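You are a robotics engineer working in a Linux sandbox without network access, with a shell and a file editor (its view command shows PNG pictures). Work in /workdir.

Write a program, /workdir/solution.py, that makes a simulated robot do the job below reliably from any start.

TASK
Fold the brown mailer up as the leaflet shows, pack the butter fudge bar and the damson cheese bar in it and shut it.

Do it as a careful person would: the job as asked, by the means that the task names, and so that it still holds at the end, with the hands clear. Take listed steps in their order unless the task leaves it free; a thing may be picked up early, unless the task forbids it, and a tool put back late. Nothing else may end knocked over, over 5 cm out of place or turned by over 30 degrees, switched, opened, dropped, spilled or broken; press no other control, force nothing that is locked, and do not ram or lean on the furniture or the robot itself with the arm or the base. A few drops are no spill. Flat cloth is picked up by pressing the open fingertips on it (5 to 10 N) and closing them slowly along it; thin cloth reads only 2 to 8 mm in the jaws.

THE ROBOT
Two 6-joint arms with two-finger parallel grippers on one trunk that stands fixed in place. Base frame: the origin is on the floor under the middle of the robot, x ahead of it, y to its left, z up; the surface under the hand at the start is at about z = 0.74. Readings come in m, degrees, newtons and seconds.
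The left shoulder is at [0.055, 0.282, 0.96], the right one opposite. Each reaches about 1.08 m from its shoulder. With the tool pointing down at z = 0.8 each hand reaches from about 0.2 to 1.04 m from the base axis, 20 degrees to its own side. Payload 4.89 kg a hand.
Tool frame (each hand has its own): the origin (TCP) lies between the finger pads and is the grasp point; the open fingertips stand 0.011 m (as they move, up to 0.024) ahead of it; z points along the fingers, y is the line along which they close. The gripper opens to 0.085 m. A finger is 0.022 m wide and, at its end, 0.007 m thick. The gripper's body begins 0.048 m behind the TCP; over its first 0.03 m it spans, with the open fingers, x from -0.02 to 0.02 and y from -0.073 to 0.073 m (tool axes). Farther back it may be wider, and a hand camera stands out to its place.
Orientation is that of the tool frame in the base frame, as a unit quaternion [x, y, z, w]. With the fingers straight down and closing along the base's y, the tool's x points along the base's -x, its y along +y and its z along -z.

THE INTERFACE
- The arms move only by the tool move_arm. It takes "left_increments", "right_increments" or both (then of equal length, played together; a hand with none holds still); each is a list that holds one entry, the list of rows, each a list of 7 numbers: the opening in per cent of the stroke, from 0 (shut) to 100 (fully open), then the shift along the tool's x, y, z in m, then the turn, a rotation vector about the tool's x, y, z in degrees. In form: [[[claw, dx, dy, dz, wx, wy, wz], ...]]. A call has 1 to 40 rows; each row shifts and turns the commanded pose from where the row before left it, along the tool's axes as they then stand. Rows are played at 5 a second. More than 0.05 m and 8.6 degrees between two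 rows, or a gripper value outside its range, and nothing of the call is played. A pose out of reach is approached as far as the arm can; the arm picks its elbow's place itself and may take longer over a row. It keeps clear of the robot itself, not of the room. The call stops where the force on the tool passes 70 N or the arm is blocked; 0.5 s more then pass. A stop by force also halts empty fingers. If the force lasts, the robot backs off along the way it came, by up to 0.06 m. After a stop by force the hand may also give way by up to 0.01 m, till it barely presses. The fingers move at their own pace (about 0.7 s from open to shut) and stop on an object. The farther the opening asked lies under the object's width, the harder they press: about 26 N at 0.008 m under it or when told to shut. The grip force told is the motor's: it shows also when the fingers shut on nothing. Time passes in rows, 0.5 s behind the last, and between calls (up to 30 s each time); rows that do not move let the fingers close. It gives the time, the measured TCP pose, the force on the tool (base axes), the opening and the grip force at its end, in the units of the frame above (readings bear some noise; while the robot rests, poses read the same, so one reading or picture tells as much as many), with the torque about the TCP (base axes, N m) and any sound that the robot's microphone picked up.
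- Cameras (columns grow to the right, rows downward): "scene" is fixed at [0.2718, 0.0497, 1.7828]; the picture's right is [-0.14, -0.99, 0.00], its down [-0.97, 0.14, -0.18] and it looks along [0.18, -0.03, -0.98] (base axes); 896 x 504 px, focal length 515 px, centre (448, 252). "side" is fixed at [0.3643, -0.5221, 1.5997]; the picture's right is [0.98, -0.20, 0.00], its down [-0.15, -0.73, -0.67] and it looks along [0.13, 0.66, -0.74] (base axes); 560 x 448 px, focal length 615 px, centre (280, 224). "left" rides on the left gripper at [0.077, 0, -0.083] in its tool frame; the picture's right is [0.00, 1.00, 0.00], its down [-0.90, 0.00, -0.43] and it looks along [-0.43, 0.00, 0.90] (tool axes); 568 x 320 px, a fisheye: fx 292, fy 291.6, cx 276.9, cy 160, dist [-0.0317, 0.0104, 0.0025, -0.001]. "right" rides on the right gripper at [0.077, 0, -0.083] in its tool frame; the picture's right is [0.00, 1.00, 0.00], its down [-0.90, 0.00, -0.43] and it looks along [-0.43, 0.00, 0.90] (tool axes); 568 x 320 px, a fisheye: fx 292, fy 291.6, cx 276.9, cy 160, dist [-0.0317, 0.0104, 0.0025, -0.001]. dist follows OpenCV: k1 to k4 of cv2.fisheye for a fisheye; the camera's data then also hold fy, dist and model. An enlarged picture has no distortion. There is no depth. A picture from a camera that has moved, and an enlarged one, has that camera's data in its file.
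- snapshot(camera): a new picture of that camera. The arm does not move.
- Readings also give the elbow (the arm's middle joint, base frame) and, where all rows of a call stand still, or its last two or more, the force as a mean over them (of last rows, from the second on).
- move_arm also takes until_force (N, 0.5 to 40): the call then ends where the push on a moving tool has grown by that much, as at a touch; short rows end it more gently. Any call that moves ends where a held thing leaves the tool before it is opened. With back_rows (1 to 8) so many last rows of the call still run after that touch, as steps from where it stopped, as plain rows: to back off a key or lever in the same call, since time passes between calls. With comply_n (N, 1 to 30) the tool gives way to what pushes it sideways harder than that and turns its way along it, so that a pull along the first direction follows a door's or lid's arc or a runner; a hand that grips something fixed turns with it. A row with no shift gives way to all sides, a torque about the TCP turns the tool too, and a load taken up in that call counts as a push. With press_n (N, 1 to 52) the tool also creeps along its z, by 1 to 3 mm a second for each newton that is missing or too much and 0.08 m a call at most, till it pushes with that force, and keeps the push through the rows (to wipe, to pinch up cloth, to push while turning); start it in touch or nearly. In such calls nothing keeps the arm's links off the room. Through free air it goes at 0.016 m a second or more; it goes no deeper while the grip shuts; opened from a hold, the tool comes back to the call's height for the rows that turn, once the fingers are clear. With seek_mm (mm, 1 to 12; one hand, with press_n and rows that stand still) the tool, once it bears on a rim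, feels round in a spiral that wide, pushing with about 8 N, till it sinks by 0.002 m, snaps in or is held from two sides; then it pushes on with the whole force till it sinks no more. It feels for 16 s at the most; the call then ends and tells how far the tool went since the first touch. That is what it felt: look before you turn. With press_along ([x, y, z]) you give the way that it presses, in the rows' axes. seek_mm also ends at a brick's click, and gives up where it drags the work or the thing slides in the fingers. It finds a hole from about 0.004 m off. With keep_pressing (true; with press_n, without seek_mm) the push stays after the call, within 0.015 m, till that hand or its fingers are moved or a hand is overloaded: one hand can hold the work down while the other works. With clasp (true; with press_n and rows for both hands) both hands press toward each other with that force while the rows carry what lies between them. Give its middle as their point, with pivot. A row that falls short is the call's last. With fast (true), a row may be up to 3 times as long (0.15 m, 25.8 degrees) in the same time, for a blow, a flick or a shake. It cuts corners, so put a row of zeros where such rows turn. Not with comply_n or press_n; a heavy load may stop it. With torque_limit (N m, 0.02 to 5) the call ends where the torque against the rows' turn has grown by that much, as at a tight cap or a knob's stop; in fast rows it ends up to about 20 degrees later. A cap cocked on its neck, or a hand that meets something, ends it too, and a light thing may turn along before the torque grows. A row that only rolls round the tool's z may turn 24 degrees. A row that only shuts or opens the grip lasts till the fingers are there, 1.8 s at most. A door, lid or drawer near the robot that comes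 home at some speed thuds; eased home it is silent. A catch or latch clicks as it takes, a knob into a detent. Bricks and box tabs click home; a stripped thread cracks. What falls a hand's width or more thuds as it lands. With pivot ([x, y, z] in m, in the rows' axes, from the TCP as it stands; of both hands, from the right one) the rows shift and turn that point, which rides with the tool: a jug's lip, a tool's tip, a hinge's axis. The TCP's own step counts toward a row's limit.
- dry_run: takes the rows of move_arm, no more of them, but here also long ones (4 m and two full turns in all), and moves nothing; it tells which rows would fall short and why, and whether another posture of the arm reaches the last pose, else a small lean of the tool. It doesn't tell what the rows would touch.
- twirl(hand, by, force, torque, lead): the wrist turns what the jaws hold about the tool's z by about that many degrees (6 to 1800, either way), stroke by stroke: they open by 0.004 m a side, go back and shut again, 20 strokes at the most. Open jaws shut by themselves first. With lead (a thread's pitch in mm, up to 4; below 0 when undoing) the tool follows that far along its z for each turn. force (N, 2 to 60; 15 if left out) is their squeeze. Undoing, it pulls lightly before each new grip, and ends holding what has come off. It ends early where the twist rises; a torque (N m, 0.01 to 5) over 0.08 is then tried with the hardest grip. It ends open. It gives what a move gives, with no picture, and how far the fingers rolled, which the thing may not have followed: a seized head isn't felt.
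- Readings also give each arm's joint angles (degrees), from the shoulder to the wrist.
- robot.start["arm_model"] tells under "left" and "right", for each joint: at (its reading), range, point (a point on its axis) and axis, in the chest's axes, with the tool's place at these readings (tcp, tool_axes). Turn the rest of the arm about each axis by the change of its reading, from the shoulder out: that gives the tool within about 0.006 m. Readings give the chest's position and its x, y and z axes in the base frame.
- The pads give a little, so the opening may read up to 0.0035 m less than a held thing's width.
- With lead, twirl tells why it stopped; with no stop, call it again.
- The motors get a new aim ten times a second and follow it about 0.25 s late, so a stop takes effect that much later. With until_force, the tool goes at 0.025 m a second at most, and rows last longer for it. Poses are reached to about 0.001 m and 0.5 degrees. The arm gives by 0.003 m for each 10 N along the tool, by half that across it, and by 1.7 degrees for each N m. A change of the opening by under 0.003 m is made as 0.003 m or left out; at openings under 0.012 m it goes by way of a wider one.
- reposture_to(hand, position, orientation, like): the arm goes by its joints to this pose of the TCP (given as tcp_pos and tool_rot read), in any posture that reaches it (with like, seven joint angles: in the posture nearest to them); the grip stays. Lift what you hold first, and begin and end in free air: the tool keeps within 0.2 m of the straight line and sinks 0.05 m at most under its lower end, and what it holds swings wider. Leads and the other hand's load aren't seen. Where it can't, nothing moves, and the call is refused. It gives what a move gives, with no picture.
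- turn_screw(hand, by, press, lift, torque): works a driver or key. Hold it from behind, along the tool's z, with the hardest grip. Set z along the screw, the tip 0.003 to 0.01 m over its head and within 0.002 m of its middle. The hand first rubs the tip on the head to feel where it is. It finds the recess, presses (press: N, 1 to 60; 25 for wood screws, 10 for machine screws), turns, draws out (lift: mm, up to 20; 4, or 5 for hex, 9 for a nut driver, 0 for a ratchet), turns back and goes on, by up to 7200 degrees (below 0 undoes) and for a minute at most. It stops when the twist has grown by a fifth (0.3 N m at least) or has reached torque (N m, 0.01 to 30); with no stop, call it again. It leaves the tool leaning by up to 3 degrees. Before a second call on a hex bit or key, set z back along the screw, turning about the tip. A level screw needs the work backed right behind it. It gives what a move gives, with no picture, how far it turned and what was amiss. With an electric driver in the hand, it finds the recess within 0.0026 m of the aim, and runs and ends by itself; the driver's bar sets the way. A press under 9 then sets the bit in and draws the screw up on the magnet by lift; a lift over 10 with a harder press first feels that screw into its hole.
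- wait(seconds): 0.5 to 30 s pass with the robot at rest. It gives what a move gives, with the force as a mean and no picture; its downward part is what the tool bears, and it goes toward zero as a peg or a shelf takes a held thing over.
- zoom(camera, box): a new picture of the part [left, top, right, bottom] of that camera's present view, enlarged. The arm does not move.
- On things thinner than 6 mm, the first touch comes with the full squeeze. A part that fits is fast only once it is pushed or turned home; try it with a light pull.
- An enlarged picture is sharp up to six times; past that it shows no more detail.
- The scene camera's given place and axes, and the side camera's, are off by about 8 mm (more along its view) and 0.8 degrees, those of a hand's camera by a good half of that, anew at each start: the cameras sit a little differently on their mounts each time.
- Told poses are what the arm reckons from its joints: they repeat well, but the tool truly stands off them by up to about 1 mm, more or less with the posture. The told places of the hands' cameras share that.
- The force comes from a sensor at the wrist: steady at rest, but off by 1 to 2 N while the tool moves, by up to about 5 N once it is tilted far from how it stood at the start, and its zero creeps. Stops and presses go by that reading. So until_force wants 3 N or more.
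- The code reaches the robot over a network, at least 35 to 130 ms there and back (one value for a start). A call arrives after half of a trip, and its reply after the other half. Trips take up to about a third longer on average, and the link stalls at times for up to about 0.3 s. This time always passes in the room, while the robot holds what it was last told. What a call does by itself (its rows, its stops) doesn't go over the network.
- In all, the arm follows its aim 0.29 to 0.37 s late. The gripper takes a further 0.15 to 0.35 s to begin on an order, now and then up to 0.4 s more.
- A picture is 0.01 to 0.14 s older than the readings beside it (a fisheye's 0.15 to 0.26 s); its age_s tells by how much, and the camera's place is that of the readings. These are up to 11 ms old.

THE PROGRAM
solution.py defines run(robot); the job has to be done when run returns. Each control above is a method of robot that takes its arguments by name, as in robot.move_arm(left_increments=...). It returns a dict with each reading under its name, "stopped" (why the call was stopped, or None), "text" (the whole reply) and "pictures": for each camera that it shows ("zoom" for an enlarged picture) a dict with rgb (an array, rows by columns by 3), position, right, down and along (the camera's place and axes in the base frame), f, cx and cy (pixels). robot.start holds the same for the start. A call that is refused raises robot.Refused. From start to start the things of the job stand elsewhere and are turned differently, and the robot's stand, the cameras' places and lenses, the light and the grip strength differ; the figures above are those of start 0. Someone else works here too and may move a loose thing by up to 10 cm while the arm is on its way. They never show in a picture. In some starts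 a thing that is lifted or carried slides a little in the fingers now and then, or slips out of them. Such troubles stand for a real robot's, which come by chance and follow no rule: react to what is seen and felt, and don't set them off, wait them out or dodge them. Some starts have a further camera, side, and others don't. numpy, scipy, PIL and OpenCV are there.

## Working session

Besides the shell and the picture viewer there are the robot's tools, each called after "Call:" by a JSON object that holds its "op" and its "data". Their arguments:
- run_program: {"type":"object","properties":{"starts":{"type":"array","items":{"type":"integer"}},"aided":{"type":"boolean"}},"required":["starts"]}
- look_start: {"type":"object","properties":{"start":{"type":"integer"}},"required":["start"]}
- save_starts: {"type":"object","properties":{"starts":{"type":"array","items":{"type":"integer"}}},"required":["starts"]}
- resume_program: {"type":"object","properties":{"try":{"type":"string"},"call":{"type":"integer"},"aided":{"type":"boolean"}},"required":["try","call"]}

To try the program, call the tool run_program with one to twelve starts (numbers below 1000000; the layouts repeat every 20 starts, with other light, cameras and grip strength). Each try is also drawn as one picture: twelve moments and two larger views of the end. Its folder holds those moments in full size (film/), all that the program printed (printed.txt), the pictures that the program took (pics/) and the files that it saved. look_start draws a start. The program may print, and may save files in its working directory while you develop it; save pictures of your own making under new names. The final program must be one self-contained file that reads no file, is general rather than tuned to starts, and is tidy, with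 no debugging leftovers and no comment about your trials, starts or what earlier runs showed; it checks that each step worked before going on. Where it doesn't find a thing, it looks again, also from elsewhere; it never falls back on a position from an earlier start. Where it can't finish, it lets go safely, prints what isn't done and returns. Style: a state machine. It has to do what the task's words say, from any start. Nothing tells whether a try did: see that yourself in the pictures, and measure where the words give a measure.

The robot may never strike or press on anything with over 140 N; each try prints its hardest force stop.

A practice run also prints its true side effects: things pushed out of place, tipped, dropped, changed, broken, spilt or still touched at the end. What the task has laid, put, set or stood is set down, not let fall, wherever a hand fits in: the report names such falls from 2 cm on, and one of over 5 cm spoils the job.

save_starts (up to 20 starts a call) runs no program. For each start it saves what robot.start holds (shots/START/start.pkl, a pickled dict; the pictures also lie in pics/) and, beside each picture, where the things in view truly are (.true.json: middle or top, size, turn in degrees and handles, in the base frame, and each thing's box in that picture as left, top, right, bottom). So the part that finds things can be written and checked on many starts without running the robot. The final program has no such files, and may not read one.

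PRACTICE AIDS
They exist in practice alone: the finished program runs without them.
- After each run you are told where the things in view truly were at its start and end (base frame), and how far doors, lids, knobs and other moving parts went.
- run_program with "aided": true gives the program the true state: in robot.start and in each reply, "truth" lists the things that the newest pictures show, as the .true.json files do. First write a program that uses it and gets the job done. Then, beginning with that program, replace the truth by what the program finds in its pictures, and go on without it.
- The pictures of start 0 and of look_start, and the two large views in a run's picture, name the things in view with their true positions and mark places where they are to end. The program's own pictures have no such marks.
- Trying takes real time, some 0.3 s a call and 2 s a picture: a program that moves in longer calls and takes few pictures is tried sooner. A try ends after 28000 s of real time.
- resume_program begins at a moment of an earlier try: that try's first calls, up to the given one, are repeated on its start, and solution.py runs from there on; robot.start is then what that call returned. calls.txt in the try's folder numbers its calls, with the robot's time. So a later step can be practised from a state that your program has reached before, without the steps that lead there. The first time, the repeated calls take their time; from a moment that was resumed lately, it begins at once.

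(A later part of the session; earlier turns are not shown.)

```bash
cd /workdir && sed -n 1,400p dev/job.py
```

```text
# ---------------------------------------------------------------- where the fingers go

FINGER = np.array([(x * a, y * b, z) for x, y, z in ((11, 6.5, 0), (7.5, 13, -6)) for a in (1, -1) for b in (1, -1)])
PRY_GAP = 40.0
WALL_TOP = 70.0
LID_HINGE = np.array([0.0, 60.0, 68.7])
LID_LENGTH = 114.6

# Where one hand presses the mailer down while the other works; u is mirrored for the left hand.
Hold = collections.namedtuple("Hold", "u v z lean gap force")
ON_BACK = Hold(30, 70, 3, 20, STROKE, 48)
ON_LID = Hold(30, 180, 3, 20, STROKE, 42)
ON_SIDE = Hold(190, 0, 3, 25, STROKE, 42)
ON_BASE = Hold(35, -12, 3, 20, 0, 36)
ON_WALL = Hold(97, -24, WALL_TOP - 1, 22, 50, 36)


def outward(side, lean=0.0):
    """Jaws along v, the camera on the outer side."""
    return tool(90 - 90 * side, (side * lean, 0))


def forward(lean_u=0.0, lean_v=0.0):
    """Jaws along u, the camera toward the robot."""
    return tool(-90, (lean_u, lean_v))


def sideways(side):
    """Jaws along v, the fingers pointing inward nearly level, the camera on top."""
    return tool(90 + 90 * side, (side * 68, 0))


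def withdrawn(pose, distance):
    return pose._replace(pos=pose.pos - pose.rot[:, 2] * distance)


def against(box, point, normal, rot):
    """The shut fingertips on a face at `point`."""
    return box.pose(point + normal * np.max(-FINGER @ rot.T @ normal), rot)


def apart(first, second):
    """The most that a spot of the box differs between two frames."""
    return norm(first.origin - second.origin) + 2 * abs(wrap(first.yaw - second.yaw))


class Flap:
    """Poses round a panel with a level hinge; `out` points from the hinge to its free end when it lies flat."""

    def __init__(self, box, out, hinge, along=0.0, hand=RIGHT):
        self.box, self.hinge, self.floor = box, hinge, 0.0
        self.out = np.array([*out, 0.0])
        self.along = np.array([along * abs(out[1]), along * abs(out[0]), 0.0])
        self.camera = 90 - 90 * hand if out[1] else -90

    def direction(self, angle):
        return self.out * cos(angle) + UP * sin(angle)

    def normal(self, angle):
        return self.direction(angle - 90)

    def point(self, radius, angle):
        return self.along + self.out * self.hinge + UP * (self.floor + 1.5) + radius * self.direction(angle)

    def rot(self, lean):
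        return tool(self.camera, self.out[:2] * lean)

    def far_pad(self, point, lean):
        rot = self.rot(lean)
        return self.box.pose(point, rot, PRY_GAP, (0, np.sign(rot[:, 1] @ self.out) * PRY_GAP / 2, 0))

    def pad(self, radius, angle, lean=7.0, above=0.0):
        """The tip of the far pad on the outer face."""
        return self.far_pad(self.point(radius, angle) + 1.5 * self.normal(angle) + UP * above, lean)

    def behind(self, edge, angle, lean, depth):
        """The far pad against the panel's edge, its tip `depth` past it."""
        return self.far_pad(edge + 1.5 * self.normal(angle) - self.out - depth * self.direction(max(angle, 90 - lean)), lean)

    def face(self, radius, angle, lean=0.0):
        normal = self.normal(angle)
        return against(self.box, self.point(radius, angle) + 1.5 * normal, normal, self.rot(lean))

    def pad_at(self, pose):
        """How far out and how high the tip of the far pad is in this pose."""
        jaws = pose.rot[:, 1] * np.sign(pose.rot[:, 1] @ self.box.axes @ self.out)
        tip = self.box.local(pose.pos + jaws * PRY_GAP / 2 + pose.rot[:, 2] * finger_reach(PRY_GAP))
        return tip @ self.out, tip[2]


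# ---------------------------------------------------------------- the job

class Job:
    """What is known of the mailer and the bars, and the steps that work on them."""

    def __init__(self, robot):
        self.rig = Rig(robot)
        self.eyes = Eyes(self.rig)
        self.table = self.box = self.holder = None
        self.bars = {}
        self.angles = {}
        self.springy = set()
        self.attempt = 0

    # Moving and holding

    def go(self, hand, path, step=45.0, **options):
        stop = self.rig.move({hand: path}, step, **options)
        if stop and "until_force" not in options:
            raise Failed(f"the {NAME[hand]} hand was stopped: {stop}")
        return bool(stop)

    def opening(self, hand):
        return self.rig.measured(hand).gap

    def free_hands(self):
        return [hand for hand in NAME if not self.holder or self.holder[0] != hand]

    def ready(self, hand, v=-10.0):
        """The pose beside the mailer where each step begins and ends, and from which its camera sees it all."""
        if self.angles.get("back", 0) > 20:
            return self.box.pose((hand * 255, v, 215), outward(hand, 22), STROKE)
        return self.box.pose((hand * 225, v + 60, 215), outward(hand, 8), STROKE)

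    def stand_by(self, hands, v=-10.0):
        paths = {hand: [self.ready(hand, v)] * 3 for hand in hands}
        if any(norm(path[0].pos - self.rig.aim[hand].pos) > 12 for hand, path in paths.items()):
            self.rig.move(paths, 45.0)

    def take_hold(self, hand, hold):
        spot = self.box.pose((hand * hold.u, hold.v, hold.z), outward(hand, hold.lean), hold.gap)
        self.go(hand, [withdrawn(spot, 105)] * 2 + [withdrawn(spot, 50), spot._replace(pos=spot.pos + UP * 14)], 30.0)
        self.holder = (hand, hold)
        felt = self.rig.touch(hand, -UP * 24, 5)
        if not felt or abs(self.box.local(self.rig.tip(hand))[2] - hold.z) > 9:
            raise Failed("the holding hand missed its place")
        self.rig.press(hand, [self.rig.aim[hand]] * 8, -UP, hold.force, keep_pressing=True)

    def let_go(self):
        if self.holder:
            hand, self.holder = self.holder[0], None
            pose = self.rig.measured(hand)._replace(gap=self.rig.aim[hand].gap)
            lifted = pose._replace(pos=pose.pos + UP * 8)
            self.go(hand, [lifted, withdrawn(lifted, 100)], 30.0)

    def prepare(self, worker, hold):
        """Have the other hand hold the mailer down, and know where it lies under that hand."""
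        if self.holder != (-worker, hold) or self.rig.force(-worker)[2] < 0.6 * hold.force:
            self.let_go()
        for _ in range(3):
            if not self.holder:
                self.locate()
                self.take_hold(-worker, hold)
            before = self.box
            views = self.locate()
            if apart(before, self.box) < (4.5 if hold is ON_WALL else 9):
                return views
            self.let_go()
        raise Failed("the mailer keeps moving")

    def back_off(self):
        """After a step has failed: free the fingers and bring both hands up beside the mailer."""
        for hand in self.free_hands():
            pose = self.rig.measured(hand)
            pose = pose._replace(gap=STROKE if pose.rot[2, 2] > -0.6 else min(pose.gap + 14, STROKE))
            self.rig.move({hand: [pose] * 6 + [withdrawn(pose, 30), withdrawn(pose, 90)]}, 15.0)
            self.rig.move({hand: [self.rig.shifted(hand, UP * max(TABLE + 250 - self.rig.tip(hand)[2], 0))]})
            if self.box and self.angles:
                self.stand_by([hand])
        self.let_go()

    # Looking

    def anchors(self):
        """The panels that neither spring themselves nor hang on one that does."""
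        firm = [None]
        for name, panel in MAILER.panels.items():
            if name not in self.springy and panel.parent in firm:
                firm.append(name)
        return firm

    def locate(self):
        """Find the mailer again with the free hands' cameras. Gives the pictures."""
        hands = self.free_hands()
        for v in (-10, -70, 40, -10):
            self.stand_by(hands, v)
            views = [self.eyes.snap(NAME[hand]) for hand in hands]
            frame = fit(views, MAILER, self.box, self.angles, self.anchors())
            if not frame or apart(frame, self.box) > 8:
                guess = search([self.eyes.snap("scene")] + views, MAILER, self.angles,
                               self.box.yaw + np.arange(-45, 46, 3), self.box, 150)[0]
                frame = fit(views, MAILER, guess, self.angles, self.anchors(), reaches=(18, 12, 7, 3))
            if frame:
                self.box = frame
                return views
        raise Failed("the mailer is not to be seen")

    def gauge(self, views, name, expected, lowest=0, highest=100):
        """The angle of a panel at which the mailer's outline agrees best with the pictures."""
        def misfit(angle):
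            angles = {**self.angles, name: angle}
            return sum(view.misfit(MAILER, self.box, angles) for view in views) + abs(angle - expected)

        rough = min(np.arange(lowest, highest + 1, 6), key=misfit)
        self.angles[name] = float(min(np.arange(max(rough - 5, lowest), rough + 6), key=misfit))
        self.springy.add(name)
        return self.angles[name]

    def find_bar(self, bar, views, near=None, radius=0.0):
        guess, score = search(views, bar.shape, {}, np.arange(-90, 90, 6), near, radius)
        return guess if score > 0.33 else None

    def survey(self):
        """Find the blank, true the cameras on it, and map the table."""
        pictures = self.rig.robot.start.get("pictures", {}) if self.attempt == 0 else {}
        views = [self.eyes.view(camera, pictures[camera]) if camera in pictures else self.eyes.snap(camera)
                 for camera in self.eyes.mounts]
        yaws = np.arange(-180, 180, 4)
        guess, score = search(views, MAILER, {}, yaws)
        middle = np.clip(guess.world((0, 50, 0))[:2], (440, -80), (600, 80)) if score > 0.4 else (500, 0)
        station = Frame(*middle, -90)
        views = []
        for u, v, z, heading, lean in ((140, -70, 190, -135, 0), (170, -20, 280, -90, 0), (260, 10, 215, 0, 15)):
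            self.rig.move({hand: [station.pose((hand * u, v, z), tool(-90 + hand * (heading + 90), (hand * lean, 0)), STROKE)] * 3
                           for hand in NAME}, 45.0)
            views += [self.eyes.snap(NAME[hand]) for hand in NAME]
        views.insert(0, self.eyes.snap("scene"))
        guess, score = search(views, MAILER, {}, yaws)
        self.box = self.eyes.calibrate(views, guess) if score > 0.55 else None
        if not self.box:
            raise Failed("the flat blank is not to be seen")
        for bar in (FUDGE, DAMSON):
            self.bars[bar] = self.find_bar(bar, views) or self.seek_bar(bar)
        self.table = Table(views, [(MAILER, self.box)] + [(bar.shape, frame) for bar, frame in self.bars.items()])

    def seek_bar(self, bar):
        """Look for a bar all over the table."""
        for x, y in ((480, 400), (620, 420), (420, 250)):
            paths = {hand: [Frame(x, -hand * y, -90).pose((0, 0, 300), forward(), STROKE)] * 3
                     for hand in self.free_hands()}
            self.rig.move(paths, 45.0)
            frame = self.find_bar(bar, [self.eyes.snap("scene")] + [self.eyes.snap(NAME[hand]) for hand in paths])
            if frame:
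                return frame
        raise Failed(f"the {bar.name} is not to be seen")

    # Laying the blank out

    def unease(self, frame):
        """How ill a place suits the folding; below 1 it will do."""
        x, y = frame.origin[:2]
        front = frame.world((30, -59, 0))
        inland = front[0] - self.table.edge(front[1])
        faults = (min(max(12 - inland, inland - 50, 0), max(94 - inland, 0)),
                  max(8 - self.table.clearance(MAILER.place(frame, {})[0][::3]), 0),
                  max(27 - self.table.clearance(frame.world((25, 303, 0))), 0))
        return sum(faults) + max(abs(x - 480) / 130, abs(y + 30) / 50, abs(wrap(frame.yaw + 90)) / 8)

    def best_place(self):
        """The place that suits best, also if the blank ends a little nearer or farther."""
        def worst(frame):
            return max(self.unease(Frame(frame.origin[0] + dx, *frame.origin[1:2], frame.yaw)) for dx in (-4, 4)) \
                + abs(frame.origin[0] - 480) / 300 + abs(frame.origin[1] + 30) / 300

        return min((Frame(x, y, -90) for x in range(330, 570, 4) for y in (-90, -60, -30, 0)), key=worst)

    def route(self, goal):
        """Frames from where the blank lies to the goal that keep it clear of the leaflet and of the robot."""
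        def frames(swing, power):
            shares = np.linspace(0, 1, int(max(abs(swing) / 6, norm(goal.origin - self.box.origin) / 10, 3)) + 1)
            return [Frame(*(self.box.origin + (goal.origin - self.box.origin) * share ** power)[:2],
                          self.box.yaw + swing * share) for share in shares]

        def clearance(route):
            return sum(min(self.table.clearance(MAILER.place(frame, {})[0][::3]), 12) - 12 for frame in route[1:])

        swing = wrap(goal.yaw - self.box.yaw)
        swings = [swing] + ([swing - 360 * np.sign(swing)] if abs(swing) > 140 else [])
        return max((frames(swing, power) for swing in swings for power in (1, 0.6, 2, 0.35)), key=clearance)

    def lay_out(self):
        """Slide the blank to lie square before the robot, with room all round it."""
        for _ in range(6):
            stay = self.unease(self.box) < 1
            goal = self.box if stay else self.best_place()
            route = self.route(goal)
            swept = np.any([Table.cover(MAILER, frame) for frame in route[::2] + [goal]], axis=0)
            local = np.abs(goal.local(np.dstack([MAP_CELLS, np.zeros(MAP_SIZE)])))
            swept |= (local[..., 0] < 250) & (local[..., 1] < 20) | (local[..., 0] < 160) & (local[..., 1] < 145)
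            distance = ndimage.distance_transform_edt(~swept) * CELL
            for bar, frame in self.bars.items():
                if distance[Table.cover(bar.shape, frame)].min() < 18:
                    self.put_aside(bar, distance)
            if stay or apart(goal, self.box) < 6:
                return
            self.slide(route)
        raise Failed("the blank does not come to lie square")

    def slide(self, route):
        hand = LEFT if route[0].origin[1] + route[-1].origin[1] > 0 else RIGHT
        heading = 180 - (route[0].yaw + route[-1].yaw) / 2
        path = [frame.pose((0, 15, 3), tool(heading), STROKE) for frame in route]
        aside = Frame(480, hand * 380, -90).pose((0, 0, 250), forward(), STROKE)
        self.rig.move({hand: [withdrawn(path[0], 170)] * 3, -hand: [aside]}, 45.0)
        seen = fit([self.eyes.snap(NAME[hand])], MAILER, self.box, {})
        if seen and apart(seen, self.box) < 5:
            self.go(hand, [withdrawn(path[0], 14)])
            self.rig.touch(hand, -UP * 22, 4)
            sunk = self.rig.aim[hand].pos[2] - path[0].pos[2]
            self.rig.press(hand, [self.rig.aim[hand]] * 4, -UP, 14)
            self.rig.press(hand, [withdrawn(pose, sunk - 5) for pose in path + path[-1:]], -UP, 14)
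            self.go(hand, [withdrawn(self.rig.aim[hand], 15), withdrawn(self.rig.aim[hand], 170)])
            self.box = route[-1]
        self.find_blank()

    def find_blank(self):
        """Find the flat blank again, however it lies."""
        station = Frame(*np.clip(self.box.world((0, 50, 0))[:2], (440, -80), (600, 80)), -90)
        self.rig.move({hand: [station.pose((hand * 225, 0, 215), outward(hand, 8), STROKE)] * 3 for hand in NAME}, 45.0)
        views = [self.eyes.snap(NAME[hand]) for hand in NAME]
        guess, score = search(views, MAILER, {}, np.arange(-180, 180, 4))
        frame = fit(views, MAILER, guess, {}, reaches=(14, 10, 7, 3)) if score > 0.5 else None
        if not frame:
            raise Failed("the flat blank is not to be seen")
        self.box = frame

    # Handling the bars

    def hand_for(self, bar):
        return LEFT if bar is FUDGE else RIGHT

    def over_bar(self, frame, height, gap):
        return frame.pose((0, 0, height), tool(180, (-15, 0)), gap)

    def aim_at_bar(self, hand, bar, height):
        """Hover over the bar until a picture from there shows it where the hand expects it."""
        for _ in range(5):
            frame = self.bars[bar]
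            if abs(wrap(frame.yaw)) > 100:
                frame = Frame(*frame.origin[:2], wrap(frame.yaw + 180))
            self.go(hand, [self.over_bar(frame, height, 80)] * 3)
            view = self.eyes.snap(NAME[hand])
            seen = fit([view], bar.shape, frame, {}, reaches=(24, 12, 6, 3))
            if seen and apart(seen, frame) < 14:
                self.bars[bar] = seen
                return seen
            height = 140
            self.go(hand, [self.over_bar(frame, height, 80)] * 3)
            self.bars[bar] = self.find_bar(bar, [self.eyes.snap(NAME[hand])], frame, 170) or self.seek_bar(bar)
        raise Failed(f"the {bar.name} is not where it was seen")

    def holds(self, hand, bar):
        return -2.8 < self.opening(hand) - bar.width < 4

    def pick(self, hand, bar):
        self.aim_at_bar(hand, bar, 140)
        frame = self.aim_at_bar(hand, bar, 45)
        self.go(hand, [self.over_bar(frame, 32, 80)])
        if self.go(hand, [self.over_bar(frame, 7, 80)], 5.0, until_force=6):
            raise Failed(f"a finger came down on the {bar.name}")
        self.go(hand, [self.over_bar(frame, 6.5, bar.width - 4.5)] * 8)
        if not self.holds(hand, bar):
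            raise Failed(f"the fingers missed the {bar.name}")
        self.go(hand, [self.over_bar(frame, 22, bar.width - 4.5)], 15.0)

    def release(self, hand, bar, depth):
        """Lower the bar till it rests, and open the fingers a little. Tells whether it came to rest."""
        rested = self.rig.touch(hand, -UP * depth, 3)
        self.go(hand, [self.rig.shifted(hand, UP, bar.width + 7)] * 6)
        return rested

    def put_aside(self, bar, distance):
        """Move a bar to the nearest spot that is out of the blank's way."""
        hand, (x, y) = self.hand_for(bar), np.moveaxis(MAP_CELLS, 2, 0)
        spots = MAP_CELLS[(distance > 85) & (self.table.room > 130) & (self.table.inland > 90)
                          & (x > 330) & (x < 700) & (-hand * y > 150) & (-hand * y < 560)]
        if not len(spots):
            raise Failed(f"there is no room for the {bar.name}")
        self.pick(hand, bar)
        frame = self.bars[bar]
        goal = Frame(*spots[np.linalg.norm(spots - frame.origin[:2], axis=1).argmin()], frame.yaw)
        self.go(hand, [self.over_bar(goal, 18, bar.width - 4.5)], 20.0)
        self.release(hand, bar, 18)
        self.bars[bar] = goal
        self.go(hand, [self.over_bar(goal, 60, bar.width + 7)])
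        self.aim_at_bar(hand, bar, 140)

    # Folding

    def pry(self, hand, flap, length, angle, push=14.0, top=42.0):
        """Get a pad behind the edge of a panel. One that lies flat is first lifted by the pad's grip on its edge."""
        rig, inward = self.rig, -self.box.axes @ flap.out
        if angle > 9:
            self.go(hand, [flap.pad(length + 14, 0, 15, 90), flap.pad(length + 14, 0, 15, 5), flap.pad(length + 2, 3, 15)], 25.0)
            return
        self.go(hand, [flap.pad(length + 8, 0, above=height) for height in (90, 30, 7)])
        idle = -rig.force(hand) @ inward
        on_table = rig.touch(hand, -UP * 11, 3)
```

```bash
cd /workdir && sed -n 400,790p dev/job.py; cat dev/dbg.py; cat last.sh
```

```text
        on_table = rig.touch(hand, -UP * 11, 3)
        rig.press(hand, [rig.shifted(hand, inward * 6 - UP * 0.8 * bool(on_table))] * 8, inward, push + idle)
        edge, floor = flap.pad_at(rig.measured(hand))
        if abs(edge + 2 - flap.hinge - length) > 6 or floor > 4:
            raise Failed("the pad missed the card's edge")
        flap.hinge, flap.floor = edge - length, floor - 0.3
        radius = flap.pad_at(rig.aim[hand])[0] - flap.hinge
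        rig.press(hand, [flap.pad(radius, a) for a in sweep(0, 24, 4)[1:]], inward, push + idle)
        self.go(hand, [flap.pad(radius, a) for a in sweep(28, top, 5)])
        flap.floor = max(flap.floor, 0.5)
        self.go(hand, [flap.pad(length + 3, top * 0.9), flap.pad(length + 10, top * 0.6, 11),
                       flap.pad(length + 10, 12, 15), flap.pad(length + 2, 3, 15)])

    def raise_front(self):
        angle = self.gauge(self.prepare(RIGHT, ON_BACK), "front", 0) if self.attempt else 0
        if angle < 35:
            self.prepare(RIGHT, ON_BACK)
            wall = Flap(self.box, (0, -1), 59, 30)
            self.go(RIGHT, [self.box.pose((170, -130, 130), wall.rot(7), PRY_GAP)])
            self.springy.add("front")
            self.pry(RIGHT, wall, 67, angle)
            self.go(RIGHT, [wall.behind(wall.point(67, a), a, 15, np.interp(a, [65, 95], [8, 15])) for a in sweep(10, 100, 6)])
            self.go(RIGHT, [wall.pad(r, a, 15) for r, a in ((54, 80), (60, 60), (74, 42), (90, 36), (110, 50))]
                    + [self.box.pose((170, -120, 150), wall.rot(7), PRY_GAP)], 35.0)
            self.angles["front"] = 48
            if self.gauge(self.locate(), "front", 48) < 30:
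                raise Failed("the front wall did not come up")

    def raise_back(self):
        """Take the tuck flap as a handle and swing the lid and the back wall up by it."""
        if self.attempt and self.gauge(self.locate(), "back", 0) > 40:
            return
        views = self.prepare(RIGHT, ON_LID)
        angle = self.gauge(views, "tuck", 0) if self.attempt else 0
        wall, tuck = Flap(self.box, (0, 1), 59, 25), Flap(self.box, (0, 1), 241, 25)
        self.go(RIGHT, [self.box.pose((170, 250, 140), tuck.rot(7), PRY_GAP)])
        self.springy.add("tuck")
        self.pry(RIGHT, tuck, 62, angle)
        wall.floor, wall.hinge = tuck.floor, tuck.hinge - 182

        def pinched(swing, gap=0.0, depth=38.0):
            stand = np.interp(swing, [30, 90], [68, 90])
            return self.box.pose(wall.point(182, swing) + depth * wall.direction(stand), wall.rot(90 - stand), gap)

        self.go(RIGHT, [tuck.behind(tuck.point(62, a), a, np.interp(a, [45, 68], [15, 22]), 8) for a in sweep(10, 68, 6)]
                + [tuck.pad(48, 68, 22), tuck.pad(40, 68, 22)])
        half_shut = pinched(0, 20)
        half_shut = half_shut._replace(pos=half_shut.pos - self.box.axes @ tuck.normal(68) * 8.5)
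        self.go(RIGHT, [half_shut] * 4 + [pinched(0)] * 6)
        if not 1.2 < self.opening(RIGHT) < 7:
            raise Failed("the fingers missed the tuck flap")
        self.let_go()
        self.take_hold(LEFT, ON_SIDE)
        self.springy.add("back")
        self.go(RIGHT, [pinched(a) for a in sweep(0, 132, 4)[1:]])
        upright = lambda swing, gap=0.0, depth=38.0: self.box.pose(wall.point(182, swing) + UP * depth, wall.rot(0), gap)
        self.go(RIGHT, [upright(a) for a in sweep(132, 70, 6)] + [upright(70, 40)] * 5 + [upright(70, 40, 83)]
                + [self.box.pose((230, 100, 265), wall.rot(0), 40)], 35.0)
        self.angles.update(back=58, tuck=2)
        if self.gauge(self.locate(), "back", 58) < 40:
            raise Failed("the back wall did not come up")

    def overbend(self, wall):
        """Press a wall down into the box so far that it springs back to about upright."""
        peak = 159 + 3 * min(self.attempt, 1)
        at = lambda angle: wall.face(47 / -cos(angle), angle)
        self.go(RIGHT, [at(a) for a in sweep(137, peak, 3)] + [at(peak)] * 2)
        for _ in range(3):
            short = self.rig.measured(RIGHT).pos - at(peak).pos
            if short[2] < 1.5 or self.rig.force(RIGHT)[2] > 42:
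                break
            self.go(RIGHT, [self.rig.shifted(RIGHT, -np.clip(short, -5, 5))] * 3)

    def set_back(self):
        self.prepare(RIGHT, ON_SIDE)
        wall, lean = Flap(self.box, (0, 1), 59, 25), min(self.angles["back"], 80) - 14
        start = wall.face(226, lean, 15)
        self.go(RIGHT, [self.box.pose((230, 200, 260), wall.rot(0)), start._replace(pos=start.pos + self.box.axes @ (150, 15, 50)),
                        start._replace(pos=start.pos + self.box.axes @ (0, 15, 30)), start])
        self.go(RIGHT, [wall.face(222, a, 15) for a in sweep(lean + 4, 100, 4)])
        self.go(RIGHT, [wall.face(r, a, 12) for r, a in zip(np.linspace(215, 140, 8), np.linspace(105, 131, 8))]
                + [wall.face(r, 132, tilt) for r, tilt in ((110, 10), (85, 5), (60, 0))], 15.0)
        self.overbend(wall)
        self.go(RIGHT, [wall.face(*spot) for spot in ((60, 135, 0), (90, 130, 10), (140, 122, 15), (190, 108, 15),
                                                      (220, 95, 15), (225, 80, 15), (245, 68, 15))]
                + [self.box.pose((60, 150, 290), wall.rot(0)), self.box.pose((230, 100, 280), wall.rot(0))], 35.0)
        self.angles.update({"back": 87, ("ear", LEFT, BACK): -26, ("ear", RIGHT, BACK): -26})
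        if self.gauge(self.locate(), "back", 87) < 76:
            raise Failed("the back wall does not stay up")

    def set_front(self):
        self.prepare(RIGHT, ON_SIDE)
        wall, box = Flap(self.box, (0, -1), 59, 25), self.box
        self.go(RIGHT, [box.pose((230, -140, 190), wall.rot(0)), box.pose((25, -150, 110), wall.rot(0)),
                        box.pose((25, -150, 16), wall.rot(10))])
        self.go(RIGHT, [box.pose(wall.point(66, a) + wall.out * 13 - UP * 18, wall.rot(np.interp(a, [30, 90], [10, 0])))
                        for a in sweep(30, 90, 10)]
                + [wall.face(np.interp(a, [110, 135], [44, 52]), a) for a in sweep(98, 130, 8)], 35.0)
        self.overbend(wall)
        self.go(RIGHT, [wall.face(np.interp(a, [110, 150], [42, 50]), a) for a in sweep(150, 70, 8)]
                + [box.pose((40, -115, 100), wall.rot(0)), box.pose((170, -110, 150), wall.rot(0))], 35.0)
        self.angles.update({"front": 88, ("ear", LEFT, FRONT): -34, ("ear", RIGHT, FRONT): -34})
        if self.gauge(self.locate(), "front", 88) < 76:
            raise Failed("the front wall does not stay up")

    def fold_ear(self, side, end):
        """Sweep an ear in, low down so that its wall stays up, and far enough that it springs back to square."""
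        def at(angle):
            if end == BACK:
                radius, rot = 44, forward(side * np.interp(angle, [50, 150], [50, 0]), np.interp(angle, [30, 120], [0, -24]))
            else:
                radius, rot = 40, forward(side * np.interp(angle, [125, 160], [32, 18]), np.interp(angle, [110, 150], [0, 8]))
            along = np.array([side * cos(angle), -end * sin(angle), 0])
            normal = np.array([side * sin(angle), end * cos(angle), 0])
            hinge = np.array([side * 90, end * 59, np.interp(angle, [50, 130], [13, 11])])
            return against(self.box, hinge + along * radius + normal * 1.5, normal, rot)

        start = self.box.pose((side * 128, end * 135, 13), self.box.axes.T @ at(0).rot)
        self.go(side, [self.box.pose((side * 240, end * 110, 160), forward(side * 30)), withdrawn(start, 120), withdrawn(start, 30)])
        self.go(side, [start] + [at(a) for a in sweep(0, 160, 10)] + [at(160)] * 2, 12.0)
        self.go(side, [at(a) for a in sweep(160, 60, 12)] + [withdrawn(at(60), 110)], 20.0)
        self.angles["ear", side, end] = 83

    def fold_ears(self, side):
        self.prepare(side, ON_SIDE)
        for end in (BACK, FRONT):
            if self.angles["ear", side, end] < 50:
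                self.fold_ear(side, end)
        self.go(side, [self.box.pose((side * 230, -20, 170), forward(side * 20))])
        views = self.locate()
        self.gauge(views, "back", 85, 50)
        self.gauge(views, "front", 85, 50)
        if min([self.gauge(views, ("ear", side, end), 83, -40) for end in (BACK, FRONT)]) < 50:
            raise Failed("an ear still stands out")

    def square_walls(self):
        """Nudge the front and back walls upright where they lean out too far for the side walls to close."""
        views, box = self.prepare(LEFT, ON_SIDE), self.box
        front, back = Flap(box, (0, -1), 59, -25, LEFT), Flap(box, (0, 1), 59, -25, LEFT)
        rot, past = front.rot(0), 14 * self.attempt
        if self.gauge(views, "front", 85, 30) < 83:
            self.go(LEFT, [box.pose((-200, -130, 130), rot), box.pose((-25, -125, 100), rot), front.face(50, 45)])
            self.go(LEFT, [front.face(45, a) for a in (*sweep(55, 92 + past, 6), 92 + past, *sweep(90 + past, 70, 5))], 10.0)
            self.go(LEFT, [box.pose((-25, -115, 100), rot), box.pose((-220, -100, 200), rot)])
        if self.gauge(views, "back", 85, 30) < 83:
            self.go(LEFT, [box.pose((-230, 190, 215), rot), back.face(222, 56, 10)])
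            self.go(LEFT, [back.face(222, a, 10) for a in (*sweep(60, 98 + past, 4), *sweep(96 + past, 74, 4))]
                    + [back.face(265, 72, 10), box.pose((-230, 100, 280), rot)], 35.0)
        views = self.locate()
        if min(self.gauge(views, "front", 88, 30), self.gauge(views, "back", 88, 30)) < 78:
            raise Failed("the front or back wall leans out")

    def set_side(self, side, outer, top, inner):
        self.angles.update({("outer", side): outer, ("top", side): top, ("inner", side): inner})

    def raise_side(self, side):
        """Lift a side panel by its free end and swing it up to the ears."""
        views = self.prepare(side, ON_BASE)
        if self.attempt and self.gauge(views, ("outer", side), 0) > 25:
            return
        angle = self.gauge(views, ("inner", side), 0) if self.attempt else 0
        outer, inner = Flap(self.box, (side, 0), 93.2), Flap(self.box, (side, 0), 165)
        self.springy.add(("inner", side))
        self.pry(side, inner, 67.5, angle, 12.0, 52.0)
        outer.floor, outer.hinge = inner.floor, inner.hinge - 71.8

        def at(swing):
            stand = swing + np.interp(swing, [0, 88], [42, 55])
            return inner.behind(outer.point(71.8, swing) + 67.5 * outer.direction(stand), stand,
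                                np.interp(swing, [30, 80], [15, 22]), np.interp(swing, [10, 50], [8, 16]))

        self.springy.add(("outer", side))
        self.go(side, [inner.behind(inner.point(67.5, a), a, 15, 8) for a in sweep(10, 42, 6)]
                + [at(a) for a in sweep(0, 86, 4)[1:]])
        self.go(side, [outer.pad(118, a, 20) for a in sweep(96, 56, 8)]
                + [outer.pad(r, a, 15) for r, a in ((130, 42), (155, 32), (175, 40), (230, 48))], 35.0)
        self.set_side(side, 46, 2, 19)
        if self.gauge(self.locate(), ("outer", side), 46) < 25:
            raise Failed("the side wall did not come up")

    def lock_side(self, side):
        """Roll the inner wall over the ears; a pad pushes it outward while the palm presses its tabs home."""
        self.prepare(side, ON_BASE)
        rig, out = self.rig, self.box.axes @ (side, 0, 0)

        def pad(u, z, gap, v=-6.0, lean=0.0):
            return self.box.pose((side * u, v, z), forward(0, -lean), gap, (0, side * gap / 2, 0))

        if self.angles["inner", side] < 50:
            self.go(side, [pad(255, 170, 62), pad(255, 125, 62), pad(250, 50, 62)]
                    + [pad(106 + 114 * cos(a), 114 * sin(a), 62) for a in sweep(26, 106, 8)], 35.0)
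            self.go(side, [pad(90 - 46 * cos(a), 70 + 46 * sin(a), 62) for a in sweep(60, 0, 10)] + [pad(44, 60, 60)])
        else:
            self.go(side, [pad(130, 170, STROKE), pad(80, 130, STROKE), pad(75, 100, STROKE), pad(62, 88, STROKE)])
            self.go(side, [pad(58, 50, STROKE), pad(30, 48, 78), pad(30, 48, 68), pad(40, 48, 58)], 8.0)
        self.set_side(side, 52, 38, 74)
        self.go(side, [pad(*spot) for spot in ((46, 50, 54), (50, 42, 46), (55, 35, 41), (61, 29, 35), (67, 27, 29),
                                               (74, 27, 24), (79, 27, 20), (83, 27, 20), (83, 30, 20))])
        clicks = rig.clicks
        for push in (15, 20, 12):
            self.go(side, [pad(83, 30, 20, 18, 32), pad(84, 24, 20, 18, 32)])
            rig.press(side, [rig.shifted(side, out * 4)] * 5, out, push - 3)
            rig.press(side, [rig.shifted(side, -UP * depth) for depth in sweep(2, 25, 2)], out, push)
            if rig.clicks >= clicks + 2:
                self.set_side(side, 89.6, 86, 94)
                break
        self.go(side, [pad(83, 26, 20, 18, 32), pad(81, 40, 26, 14, 32), pad(81, 100, 26, 0, 32), pad(110, 140, 26, -10, 10)], 35.0)
        if self.gauge(self.locate(), ("outer", side), self.angles["outer", side], 30, 92) < 80:
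            self.set_side(side, 52, 38, 74)
            raise Failed("the tabs did not click into their slots")
        self.set_side(side, 89.6, 86, 94)
        self.springy -= {("outer", side), ("inner", side)}
        self.angles.update({("ear", side, end): 90 for end in (FRONT, BACK)}, front=88, back=89)
        if self.angles.get(("outer", -side), 0) > 80:
            self.springy = {"lid"}

    # Packing

    def pack(self, bar):
        """Lay a bar in the box, its length from front to back; the first is then slid aside for the second."""
        hand = self.hand_for(bar)
        self.prepare(hand, ON_WALL)
        gap, u = bar.width - 4.5, -15 if bar is FUDGE else 17
        self.pick(hand, bar)

        def at(u, v, z, gap=gap):
            return self.box.pose((u, v, z), forward(0, -15), gap)

        beside = at(hand * 215, 0, 22)
        self.go(hand, [beside] * 3, 25.0)
        held = Frame(*self.box.world((hand * 215, 0, 0))[:2], self.box.yaw + 90, TABLE + 15)
        seen = self.holds(hand, bar) and fit([self.eyes.snap(NAME[hand])], bar.shape, held, {}, reaches=(40, 20, 10, 4))
        self.bars[bar] = Frame(*held.origin[:2], held.yaw)
        if not seen:
            self.release(hand, bar, 22)
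            raise Failed(f"the {bar.name} slipped")
        v = 4 - self.box.local(seen.origin)[1]
        self.go(hand, [at(hand * 190, v - 10, 100), at(hand * 60, v - 5, 100), at(u, v, 92)], 30.0)
        if not self.holds(hand, bar):
            raise Failed(f"the {bar.name} slipped")
        if self.go(hand, [at(u, v, 20)], 5.0, until_force=4):
            self.go(hand, [at(u, v, 100), at(hand * 190, v - 10, 100), beside], 30.0)
            self.release(hand, bar, 22)
            raise Failed(f"the {bar.name} met something on its way down")
        self.release(hand, bar, 16)
        self.go(hand, [at(u, v, 40, bar.width + 7), at(u, v, 100, bar.width + 7)])
        if bar is FUDGE:
            self.go(hand, [at(10, 4, 100, 0)] * 4 + [at(26, 4, 40, 0), at(26, 4, 11, 0)], 35.0)
            self.go(hand, [at(-12, 4, 11, 0)] * 2 + [at(-5, 4, 11, 0), at(0, 4, 40, 0)], 10.0)
        self.go(hand, [at(0, -10, 120, self.rig.aim[hand].gap), at(hand * 170, -40, 160, self.rig.aim[hand].gap)])

    # Shutting

    def fold_tuck(self):
        """Pinch the tuck flap from the side and turn it forward."""
        self.prepare(RIGHT, ON_WALL)

        def at(angle, gap):
            swing = turn([angle, 0, 0])
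            return self.box.pose(LID_HINGE + (0, 1, LID_LENGTH) + swing @ (45, 0, 28), swing @ sideways(RIGHT), gap)

        self.go(RIGHT, [self.box.pose((260, 0, 240), forward(30), 50), withdrawn(at(0, 50), 130), withdrawn(at(0, 50), 50)])
        self.go(RIGHT, [at(0, 50)] + [at(0, 0)] * 7, 15.0)
        if not 1.2 < self.opening(RIGHT) < 7:
            raise Failed("the fingers missed the tuck flap")
        self.go(RIGHT, [at(a, 0) for a in (*sweep(0, 102, 6), *sweep(102, 62, 8))])
        self.go(RIGHT, [at(62, 30)] * 5 + [withdrawn(at(62, 30), 50), withdrawn(at(55, 50), 130),
                                           self.box.pose((260, -20, 230), forward(30), 50)], 35.0)
        self.angles["tuck"] = 52
        if self.gauge(self.locate(), "tuck", 52) < 30:
            raise Failed("the tuck flap does not stay folded")

    def fold_wing(self, side):
        """Sweep a wing round with one finger, then pinch it to the lid, so that it springs back to square."""
        self.prepare(side, ON_WALL)
        rot = sideways(side)
        front = np.sign(-rot[1, 1])

        def swept(angle):
            along, normal = np.array([side * cos(angle), -sin(angle), 0]), np.array([side * sin(angle), cos(angle), 0])
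            corners = np.array([(x * sign, front * y, z) for x, y, z in ((11, -3, 0), (11, 3.5, 0), (7.5, 10, -6))
                                for sign in (1, -1)])
            spot = np.array([side * 82, 60, 117]) + along * 46 + normal * (1.5 + np.max(-corners @ rot.T @ normal))
            return self.box.pose(spot, rot, 50, (0, front * 28, 0))

        def pinch(gap, u=40.0):
            return self.box.pose((side * u, 62.5 - gap / 2, 117), rot, gap)

        self.go(side, [self.box.pose((side * 260, 0, 210), forward(side * 30), 50),
                       self.box.pose((side * 220, 60, 170), rot, 50), withdrawn(swept(-20), 60), swept(-20)])
        self.go(side, [swept(a) for a in sweep(-20, 125, 8)], 12.0)
        self.go(side, [pinch(gap) for gap in sweep(46, 13.5, 4)] + [pinch(13.5)] * 5)
        self.go(side, [pinch(gap) for gap in sweep(18, 82, 6)] + [pinch(82)] * 3
                + [pinch(82, 60), pinch(82, 105), withdrawn(pinch(82, 105), 90)], 15.0)
        self.go(side, [self.box.pose((side * 250, -10, 200), forward(side * 30), 82)])
        self.angles["wing", side] = 91
        if self.gauge(self.locate(), ("wing", side), 91, 0, 110) < 70:
            raise Failed("a wing of the lid still stands out")

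    def shut_lid(self):
        """One finger brings the lid down while the other keeps the tuck flap bent in till it is past the front wall."""
        self.prepare(LEFT, ON_WALL)
        gap = 56.0

        def at(v, z):
            return self.box.pose((0, v, z), outward(LEFT, 10), gap)

        def astride(lid, tuck=112.0):
            slope, tangent = lid + tuck - 90, sin(lid) / cos(lid)
            depth = (gap - 1.5 / cos(lid) - 1.5 / max(sin(slope), 0.4)) / (tangent + cos(slope) / sin(slope))
            corner = LID_HINGE + LID_LENGTH * np.array([0, -sin(lid), cos(lid)])
            return at(corner[1] + depth * tangent + 1.5 / cos(lid) - gap / 2, corner[2] - depth)

        def on_lid(lid):
            return at(-20 - gap / 2, LID_HINGE[2] + (1.5 + 80 * cos(lid)) / sin(lid))

        if self.angles.get("lid", 0) < 70:
            self.go(LEFT, [self.box.pose((-200, 30, 265), outward(LEFT, 10), gap), at(40, 265), at(40, 240)])
            self.go(LEFT, [at(39, 190), astride(0, 110)], 8.0)
            if self.go(LEFT, [astride(a) for a in sweep(0, 66, 3)], until_force=18):
                raise Failed("the lid met something on its way down")
        else:
            self.go(LEFT, [at(-20 - gap / 2, 170)])
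        self.angles.update(lid=80, tuck=90)
        if self.go(LEFT, [on_lid(a) for a in (70, *sweep(73, 88, 3))], 8.0, until_force=22):
            raise Failed("the lid met something on its way down")
        self.rig.touch(LEFT, -UP * (self.box.local(self.rig.tip(LEFT))[2] - WALL_TOP + 0.5), 12)
        self.go(LEFT, [at(-20 - gap / 2, 80), at(-20 - gap / 2, 150)], 20.0)
        self.angles["lid"] = 90
        self.let_go()
        if self.gauge(self.locate(), "lid", 90, 0, 92) < 84:
            raise Failed("the lid does not stay shut")


# ---------------------------------------------------------------- the state machine

State = collections.namedtuple("State", "aim action arguments then")
STATES = {
    "survey": State("find the mailer and the bars", Job.survey, (), "lay out"),
    "lay out": State("lay the blank out", Job.lay_out, (), "raise front"),
    "raise front": State("raise the front wall", Job.raise_front, (), "raise back"),
    "raise back": State("raise the back wall", Job.raise_back, (), "set back"),
    "set back": State("crease the back wall", Job.set_back, (), "set front"),
    "set front": State("crease the front wall", Job.set_front, (), "right ears"),
    "right ears": State("fold the right ears in", Job.fold_ears, (RIGHT,), "left ears"),
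    "left ears": State("fold the left ears in", Job.fold_ears, (LEFT,), "square"),
    "square": State("square the walls", Job.square_walls, (), "raise left"),
    "raise left": State("raise the left wall", Job.raise_side, (LEFT,), "lock left"),
    "lock left": State("lock the left wall", Job.lock_side, (LEFT,), "raise right"),
    "raise right": State("raise the right wall", Job.raise_side, (RIGHT,), "lock right"),
    "lock right": State("lock the right wall", Job.lock_side, (RIGHT,), "pack fudge"),
    "pack fudge": State("pack the butter fudge bar", Job.pack, (FUDGE,), "pack damson"),
    "pack damson": State("pack the damson cheese bar", Job.pack, (DAMSON,), "fold tuck"),
    "fold tuck": State("fold the tuck flap", Job.fold_tuck, (), "right wing"),
    "right wing": State("fold the lid's right wing", Job.fold_wing, (RIGHT,), "left wing"),
    "left wing": State("fold the lid's left wing", Job.fold_wing, (LEFT,), "shut"),
    "shut": State("shut the lid", Job.shut_lid, (), None),
}
ATTEMPTS = 4


def left_to_do(name):
    return [STATES[name].aim] + left_to_do(STATES[name].then) if name else []


def run(robot):
    job, name = Job(robot), "survey"
    while name:
        state = STATES[name]
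        try:
            state.action(job, *state.arguments)
            name, job.attempt = state.then, 0
        except (Failed, robot.Refused) as trouble:
            print(f"Could not {state.aim}: {trouble}.")
            job.attempt += 1
            with contextlib.suppress(Failed, robot.Refused):
                job.back_off()
            if job.attempt == ATTEMPTS:
                print("Not done: " + "; ".join(left_to_do(name)) + ".")
                return
    print("The mailer is folded, packed and shut.")

# ---- dev logging
np.set_printoptions(precision=1, suppress=True, linewidth=200)
class Dbg: skip=('@',); B=None; n=0; T={}; quiet=False; verbose=False; P={}
def truth(r):
    for t in r.get('truth',[]): Dbg.T[t['name'].replace('brown mailer ','')]=t
    return {t['name'].replace('brown mailer ',''):t for t in r.get('truth',[])}
def short(r):
    T=truth(r); B=Dbg.B
    ab=lambda n:''.join(w[0] for w in n.split()).upper()
    o=' '.join(ab(n)+f"{t['now']:.0f}" for n,t in sorted(T.items()) if 'now' in t and abs(t['now'])>1.5 and not ab(n).endswith(Dbg.skip))
    if 'brown mailer' in T and B:
        t=T['brown mailer']; c=B.local(np.array(t['centre'])*1000); o+=f" @{c[0]:.0f},{c[1]:.0f},{c[2]:.0f} y{wrap(t['yaw']-B.yaw):.0f}"+(f" t{t['tilt']}" if t['tilt'] else '')
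    for n in ('butter fudge bar','damson cheese bar'):
        if n in T and B:
            c=B.local(np.array(T[n]['centre'])*1000)
            if abs(c[0])<100: o+=f" {n[0]}({c[0]:.0f},{c[1]:.0f},{c[2]:.0f} y{wrap(2*(T[n]['yaw']-B.yaw-90))/2:.0f})"
    return o
_move=Rig.move
def _logged(s,paths,*a,**k):
    want={h:p[-1] for h,p in paths.items()}
    st=_move(s,paths,*a,**k); B=Dbg.B; f=lambda v:','.join(f'{x:.0f}' for x in v); Dbg.n+=1
    if B is None or (Dbg.quiet and not (st and not k.get('until_force'))): return st
    o=f"{s.reply['time']:.0f}s"
    for h in NAME:
        if h not in paths: o+=f' [{NAME[h][0]}F{s.force(h)[2]:.0f}]' if norm(s.force(h))>3 else ''; continue
        m=s.measured(h); e=B.axes.T@(m.pos-s.aim[h].pos); F=B.axes.T@s.force(h)
        o+=f" {NAME[h][0]}({f(B.local(s.tip(h)))})"+(f" e{f(e)}" if norm(e)>1.6 else '')+(' F'+','.join(f'{x:.1f}' for x in F) if norm(F)>1.3 else '')+(f" o{m.gap:.0f}" if m.gap>1 else '')
    if Dbg.verbose or (st and not k.get('until_force')) or (not st and any(w in s.reply['text'] for w in('reach','short','measured one'))): print('   TEXT',' / '.join(l for l in s.reply['text'].split('\n') if not l.startswith(('left_','right_','time','chest')))[:700])
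    if st: o+=' STOP '+('touch' if 'as much as was asked' in st or st=='touch' else st[:150])
    snd=[l for l in s.reply.get('text','').split('\n') if 'sound' in l.lower() or 'heard' in l.lower()]
    print(o,'|',short(s.reply),*snd,' '.join(f'{k}={v:.0f}' for k,v in s.reply.get('hits',{}).items() if not('_pad' in k and 'table' not in k and k.count('_pad')==1 and v<25)))
    return st
Rig.move=_logged
def peek(rig,name=None,uvz=(0,0,40),cam='scene',w=110):
    if not hasattr(rig.robot,'zoom'): return
    if cam not in Dbg.P: Dbg.P.update(rig.robot.snapshot(camera=cam)['pictures'])
    P=Dbg.P[cam]; d=Dbg.B.world(uvz)/1000-P['position']; x=P['cx']+P['f']*(d@P['right'])/(d@P['along']); y=P['cy']+P['f']*(d@P['down'])/(d@P['along'])
    H,W=P['rgb'].shape[:2]; h=w*H/W
    r=rig.robot.zoom(camera=cam,box=[int(max(0,x-w)),int(max(0,y-h)),int(min(W,x+w)),int(min(H,y+h))])
    print('  peek',name,short(r)); return r
def true_frame(r=None):
    if r is not None: truth(r)
    t=Dbg.T['brown mailer']; yaw=t['yaw']
    Dbg.B=Frame(t['centre'][0]*1000,t['centre'][1]*1000,yaw); return Dbg.B
#!/bin/bash
date; cd /workdir; d=$(ls -d runs/* | tail -1); echo $d; cut -c1-${1:-250} $d/printed.txt
```

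```bash
cd /workdir && ls runs | tail -8 && head -12 runs/021_start11/calls.txt | cut -c1-150 && tail -3 runs/027_start11/calls.txt | cut -c1-150 && ls runs/027_start11 runs/027_start11/pics | head -40 && cat l.sh && sed -n 1,60p dev/loc.py
```

```text
020_start11
021_start11
022_start11
023_start11
024_start11
025_start11
026_start11
027_start11
1 3.1 s move_arm
2 4.6 s move_arm
3 6.4 s move_arm
4 8.7 s move_arm
5 11.1 s move_arm
6 12.5 s move_arm
7 14.8 s move_arm
8 16.7 s move_arm
9 18.1 s move_arm
10 19.6 s move_arm
11 23.5 s move_arm
12 25.2 s move_arm
218 497.6 s move_arm
219 498.9 s move_arm
220 498.9 s zoom
runs/027_start11:
calls.txt
film
film.png
pics
printed.txt
solution.py

runs/027_start11/pics:
247_scene.json
247_scene.png
248_zoom.json
248_zoom.png
255_zoom.json
255_zoom.png
262_zoom.json
262_zoom.png
268_zoom.json
268_zoom.png
#!/bin/sh
# l.sh files [python kwargs] [film args]
cd /workdir; python3 -c "
import sys; sys.path.insert(0,'dev'); import loc
S=loc.go('$1',(.483,-.024),-85,bars=((.5,.42,0),(.5,-.45,0)),**dict($2))
a=[$3]
if a: S.film('pics/f.png',a[0],min(a[1],S.d.time),8,at=(.483+(a[5] if len(a)>5 else 0),-.024+(a[6] if len(a)>6 else 0),.82),span=a[4],views=((a[2],a[3]),))
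" | cut -c1-200
"""usage: loc.py exp.py [t0 t1 az el span]  - run an experiment in the local replica"""
import sys,time; sys.path.insert(0,'/workdir/dev')
from sim import *
def go(exp,c=(0.488,0.071),yaw=-86.3,**k):
    S=Sim(c,yaw,**k); S.rec=True
    src=''.join(open('/workdir/dev/'+f).read() for f in ['core.py','dbg.py']+exp.split(','))
    ns={}; exec(src,ns); ns['run'](S); return S
if __name__=='__main__':
    S=go(sys.argv[1]); a=[float(x) for x in sys.argv[2:]]
    if a: S.film('/workdir/pics/f.png',a[0],min(a[1],S.d.time),8,at=(.5,.07,.84),span=a[4],views=((a[2],a[3]),))
```

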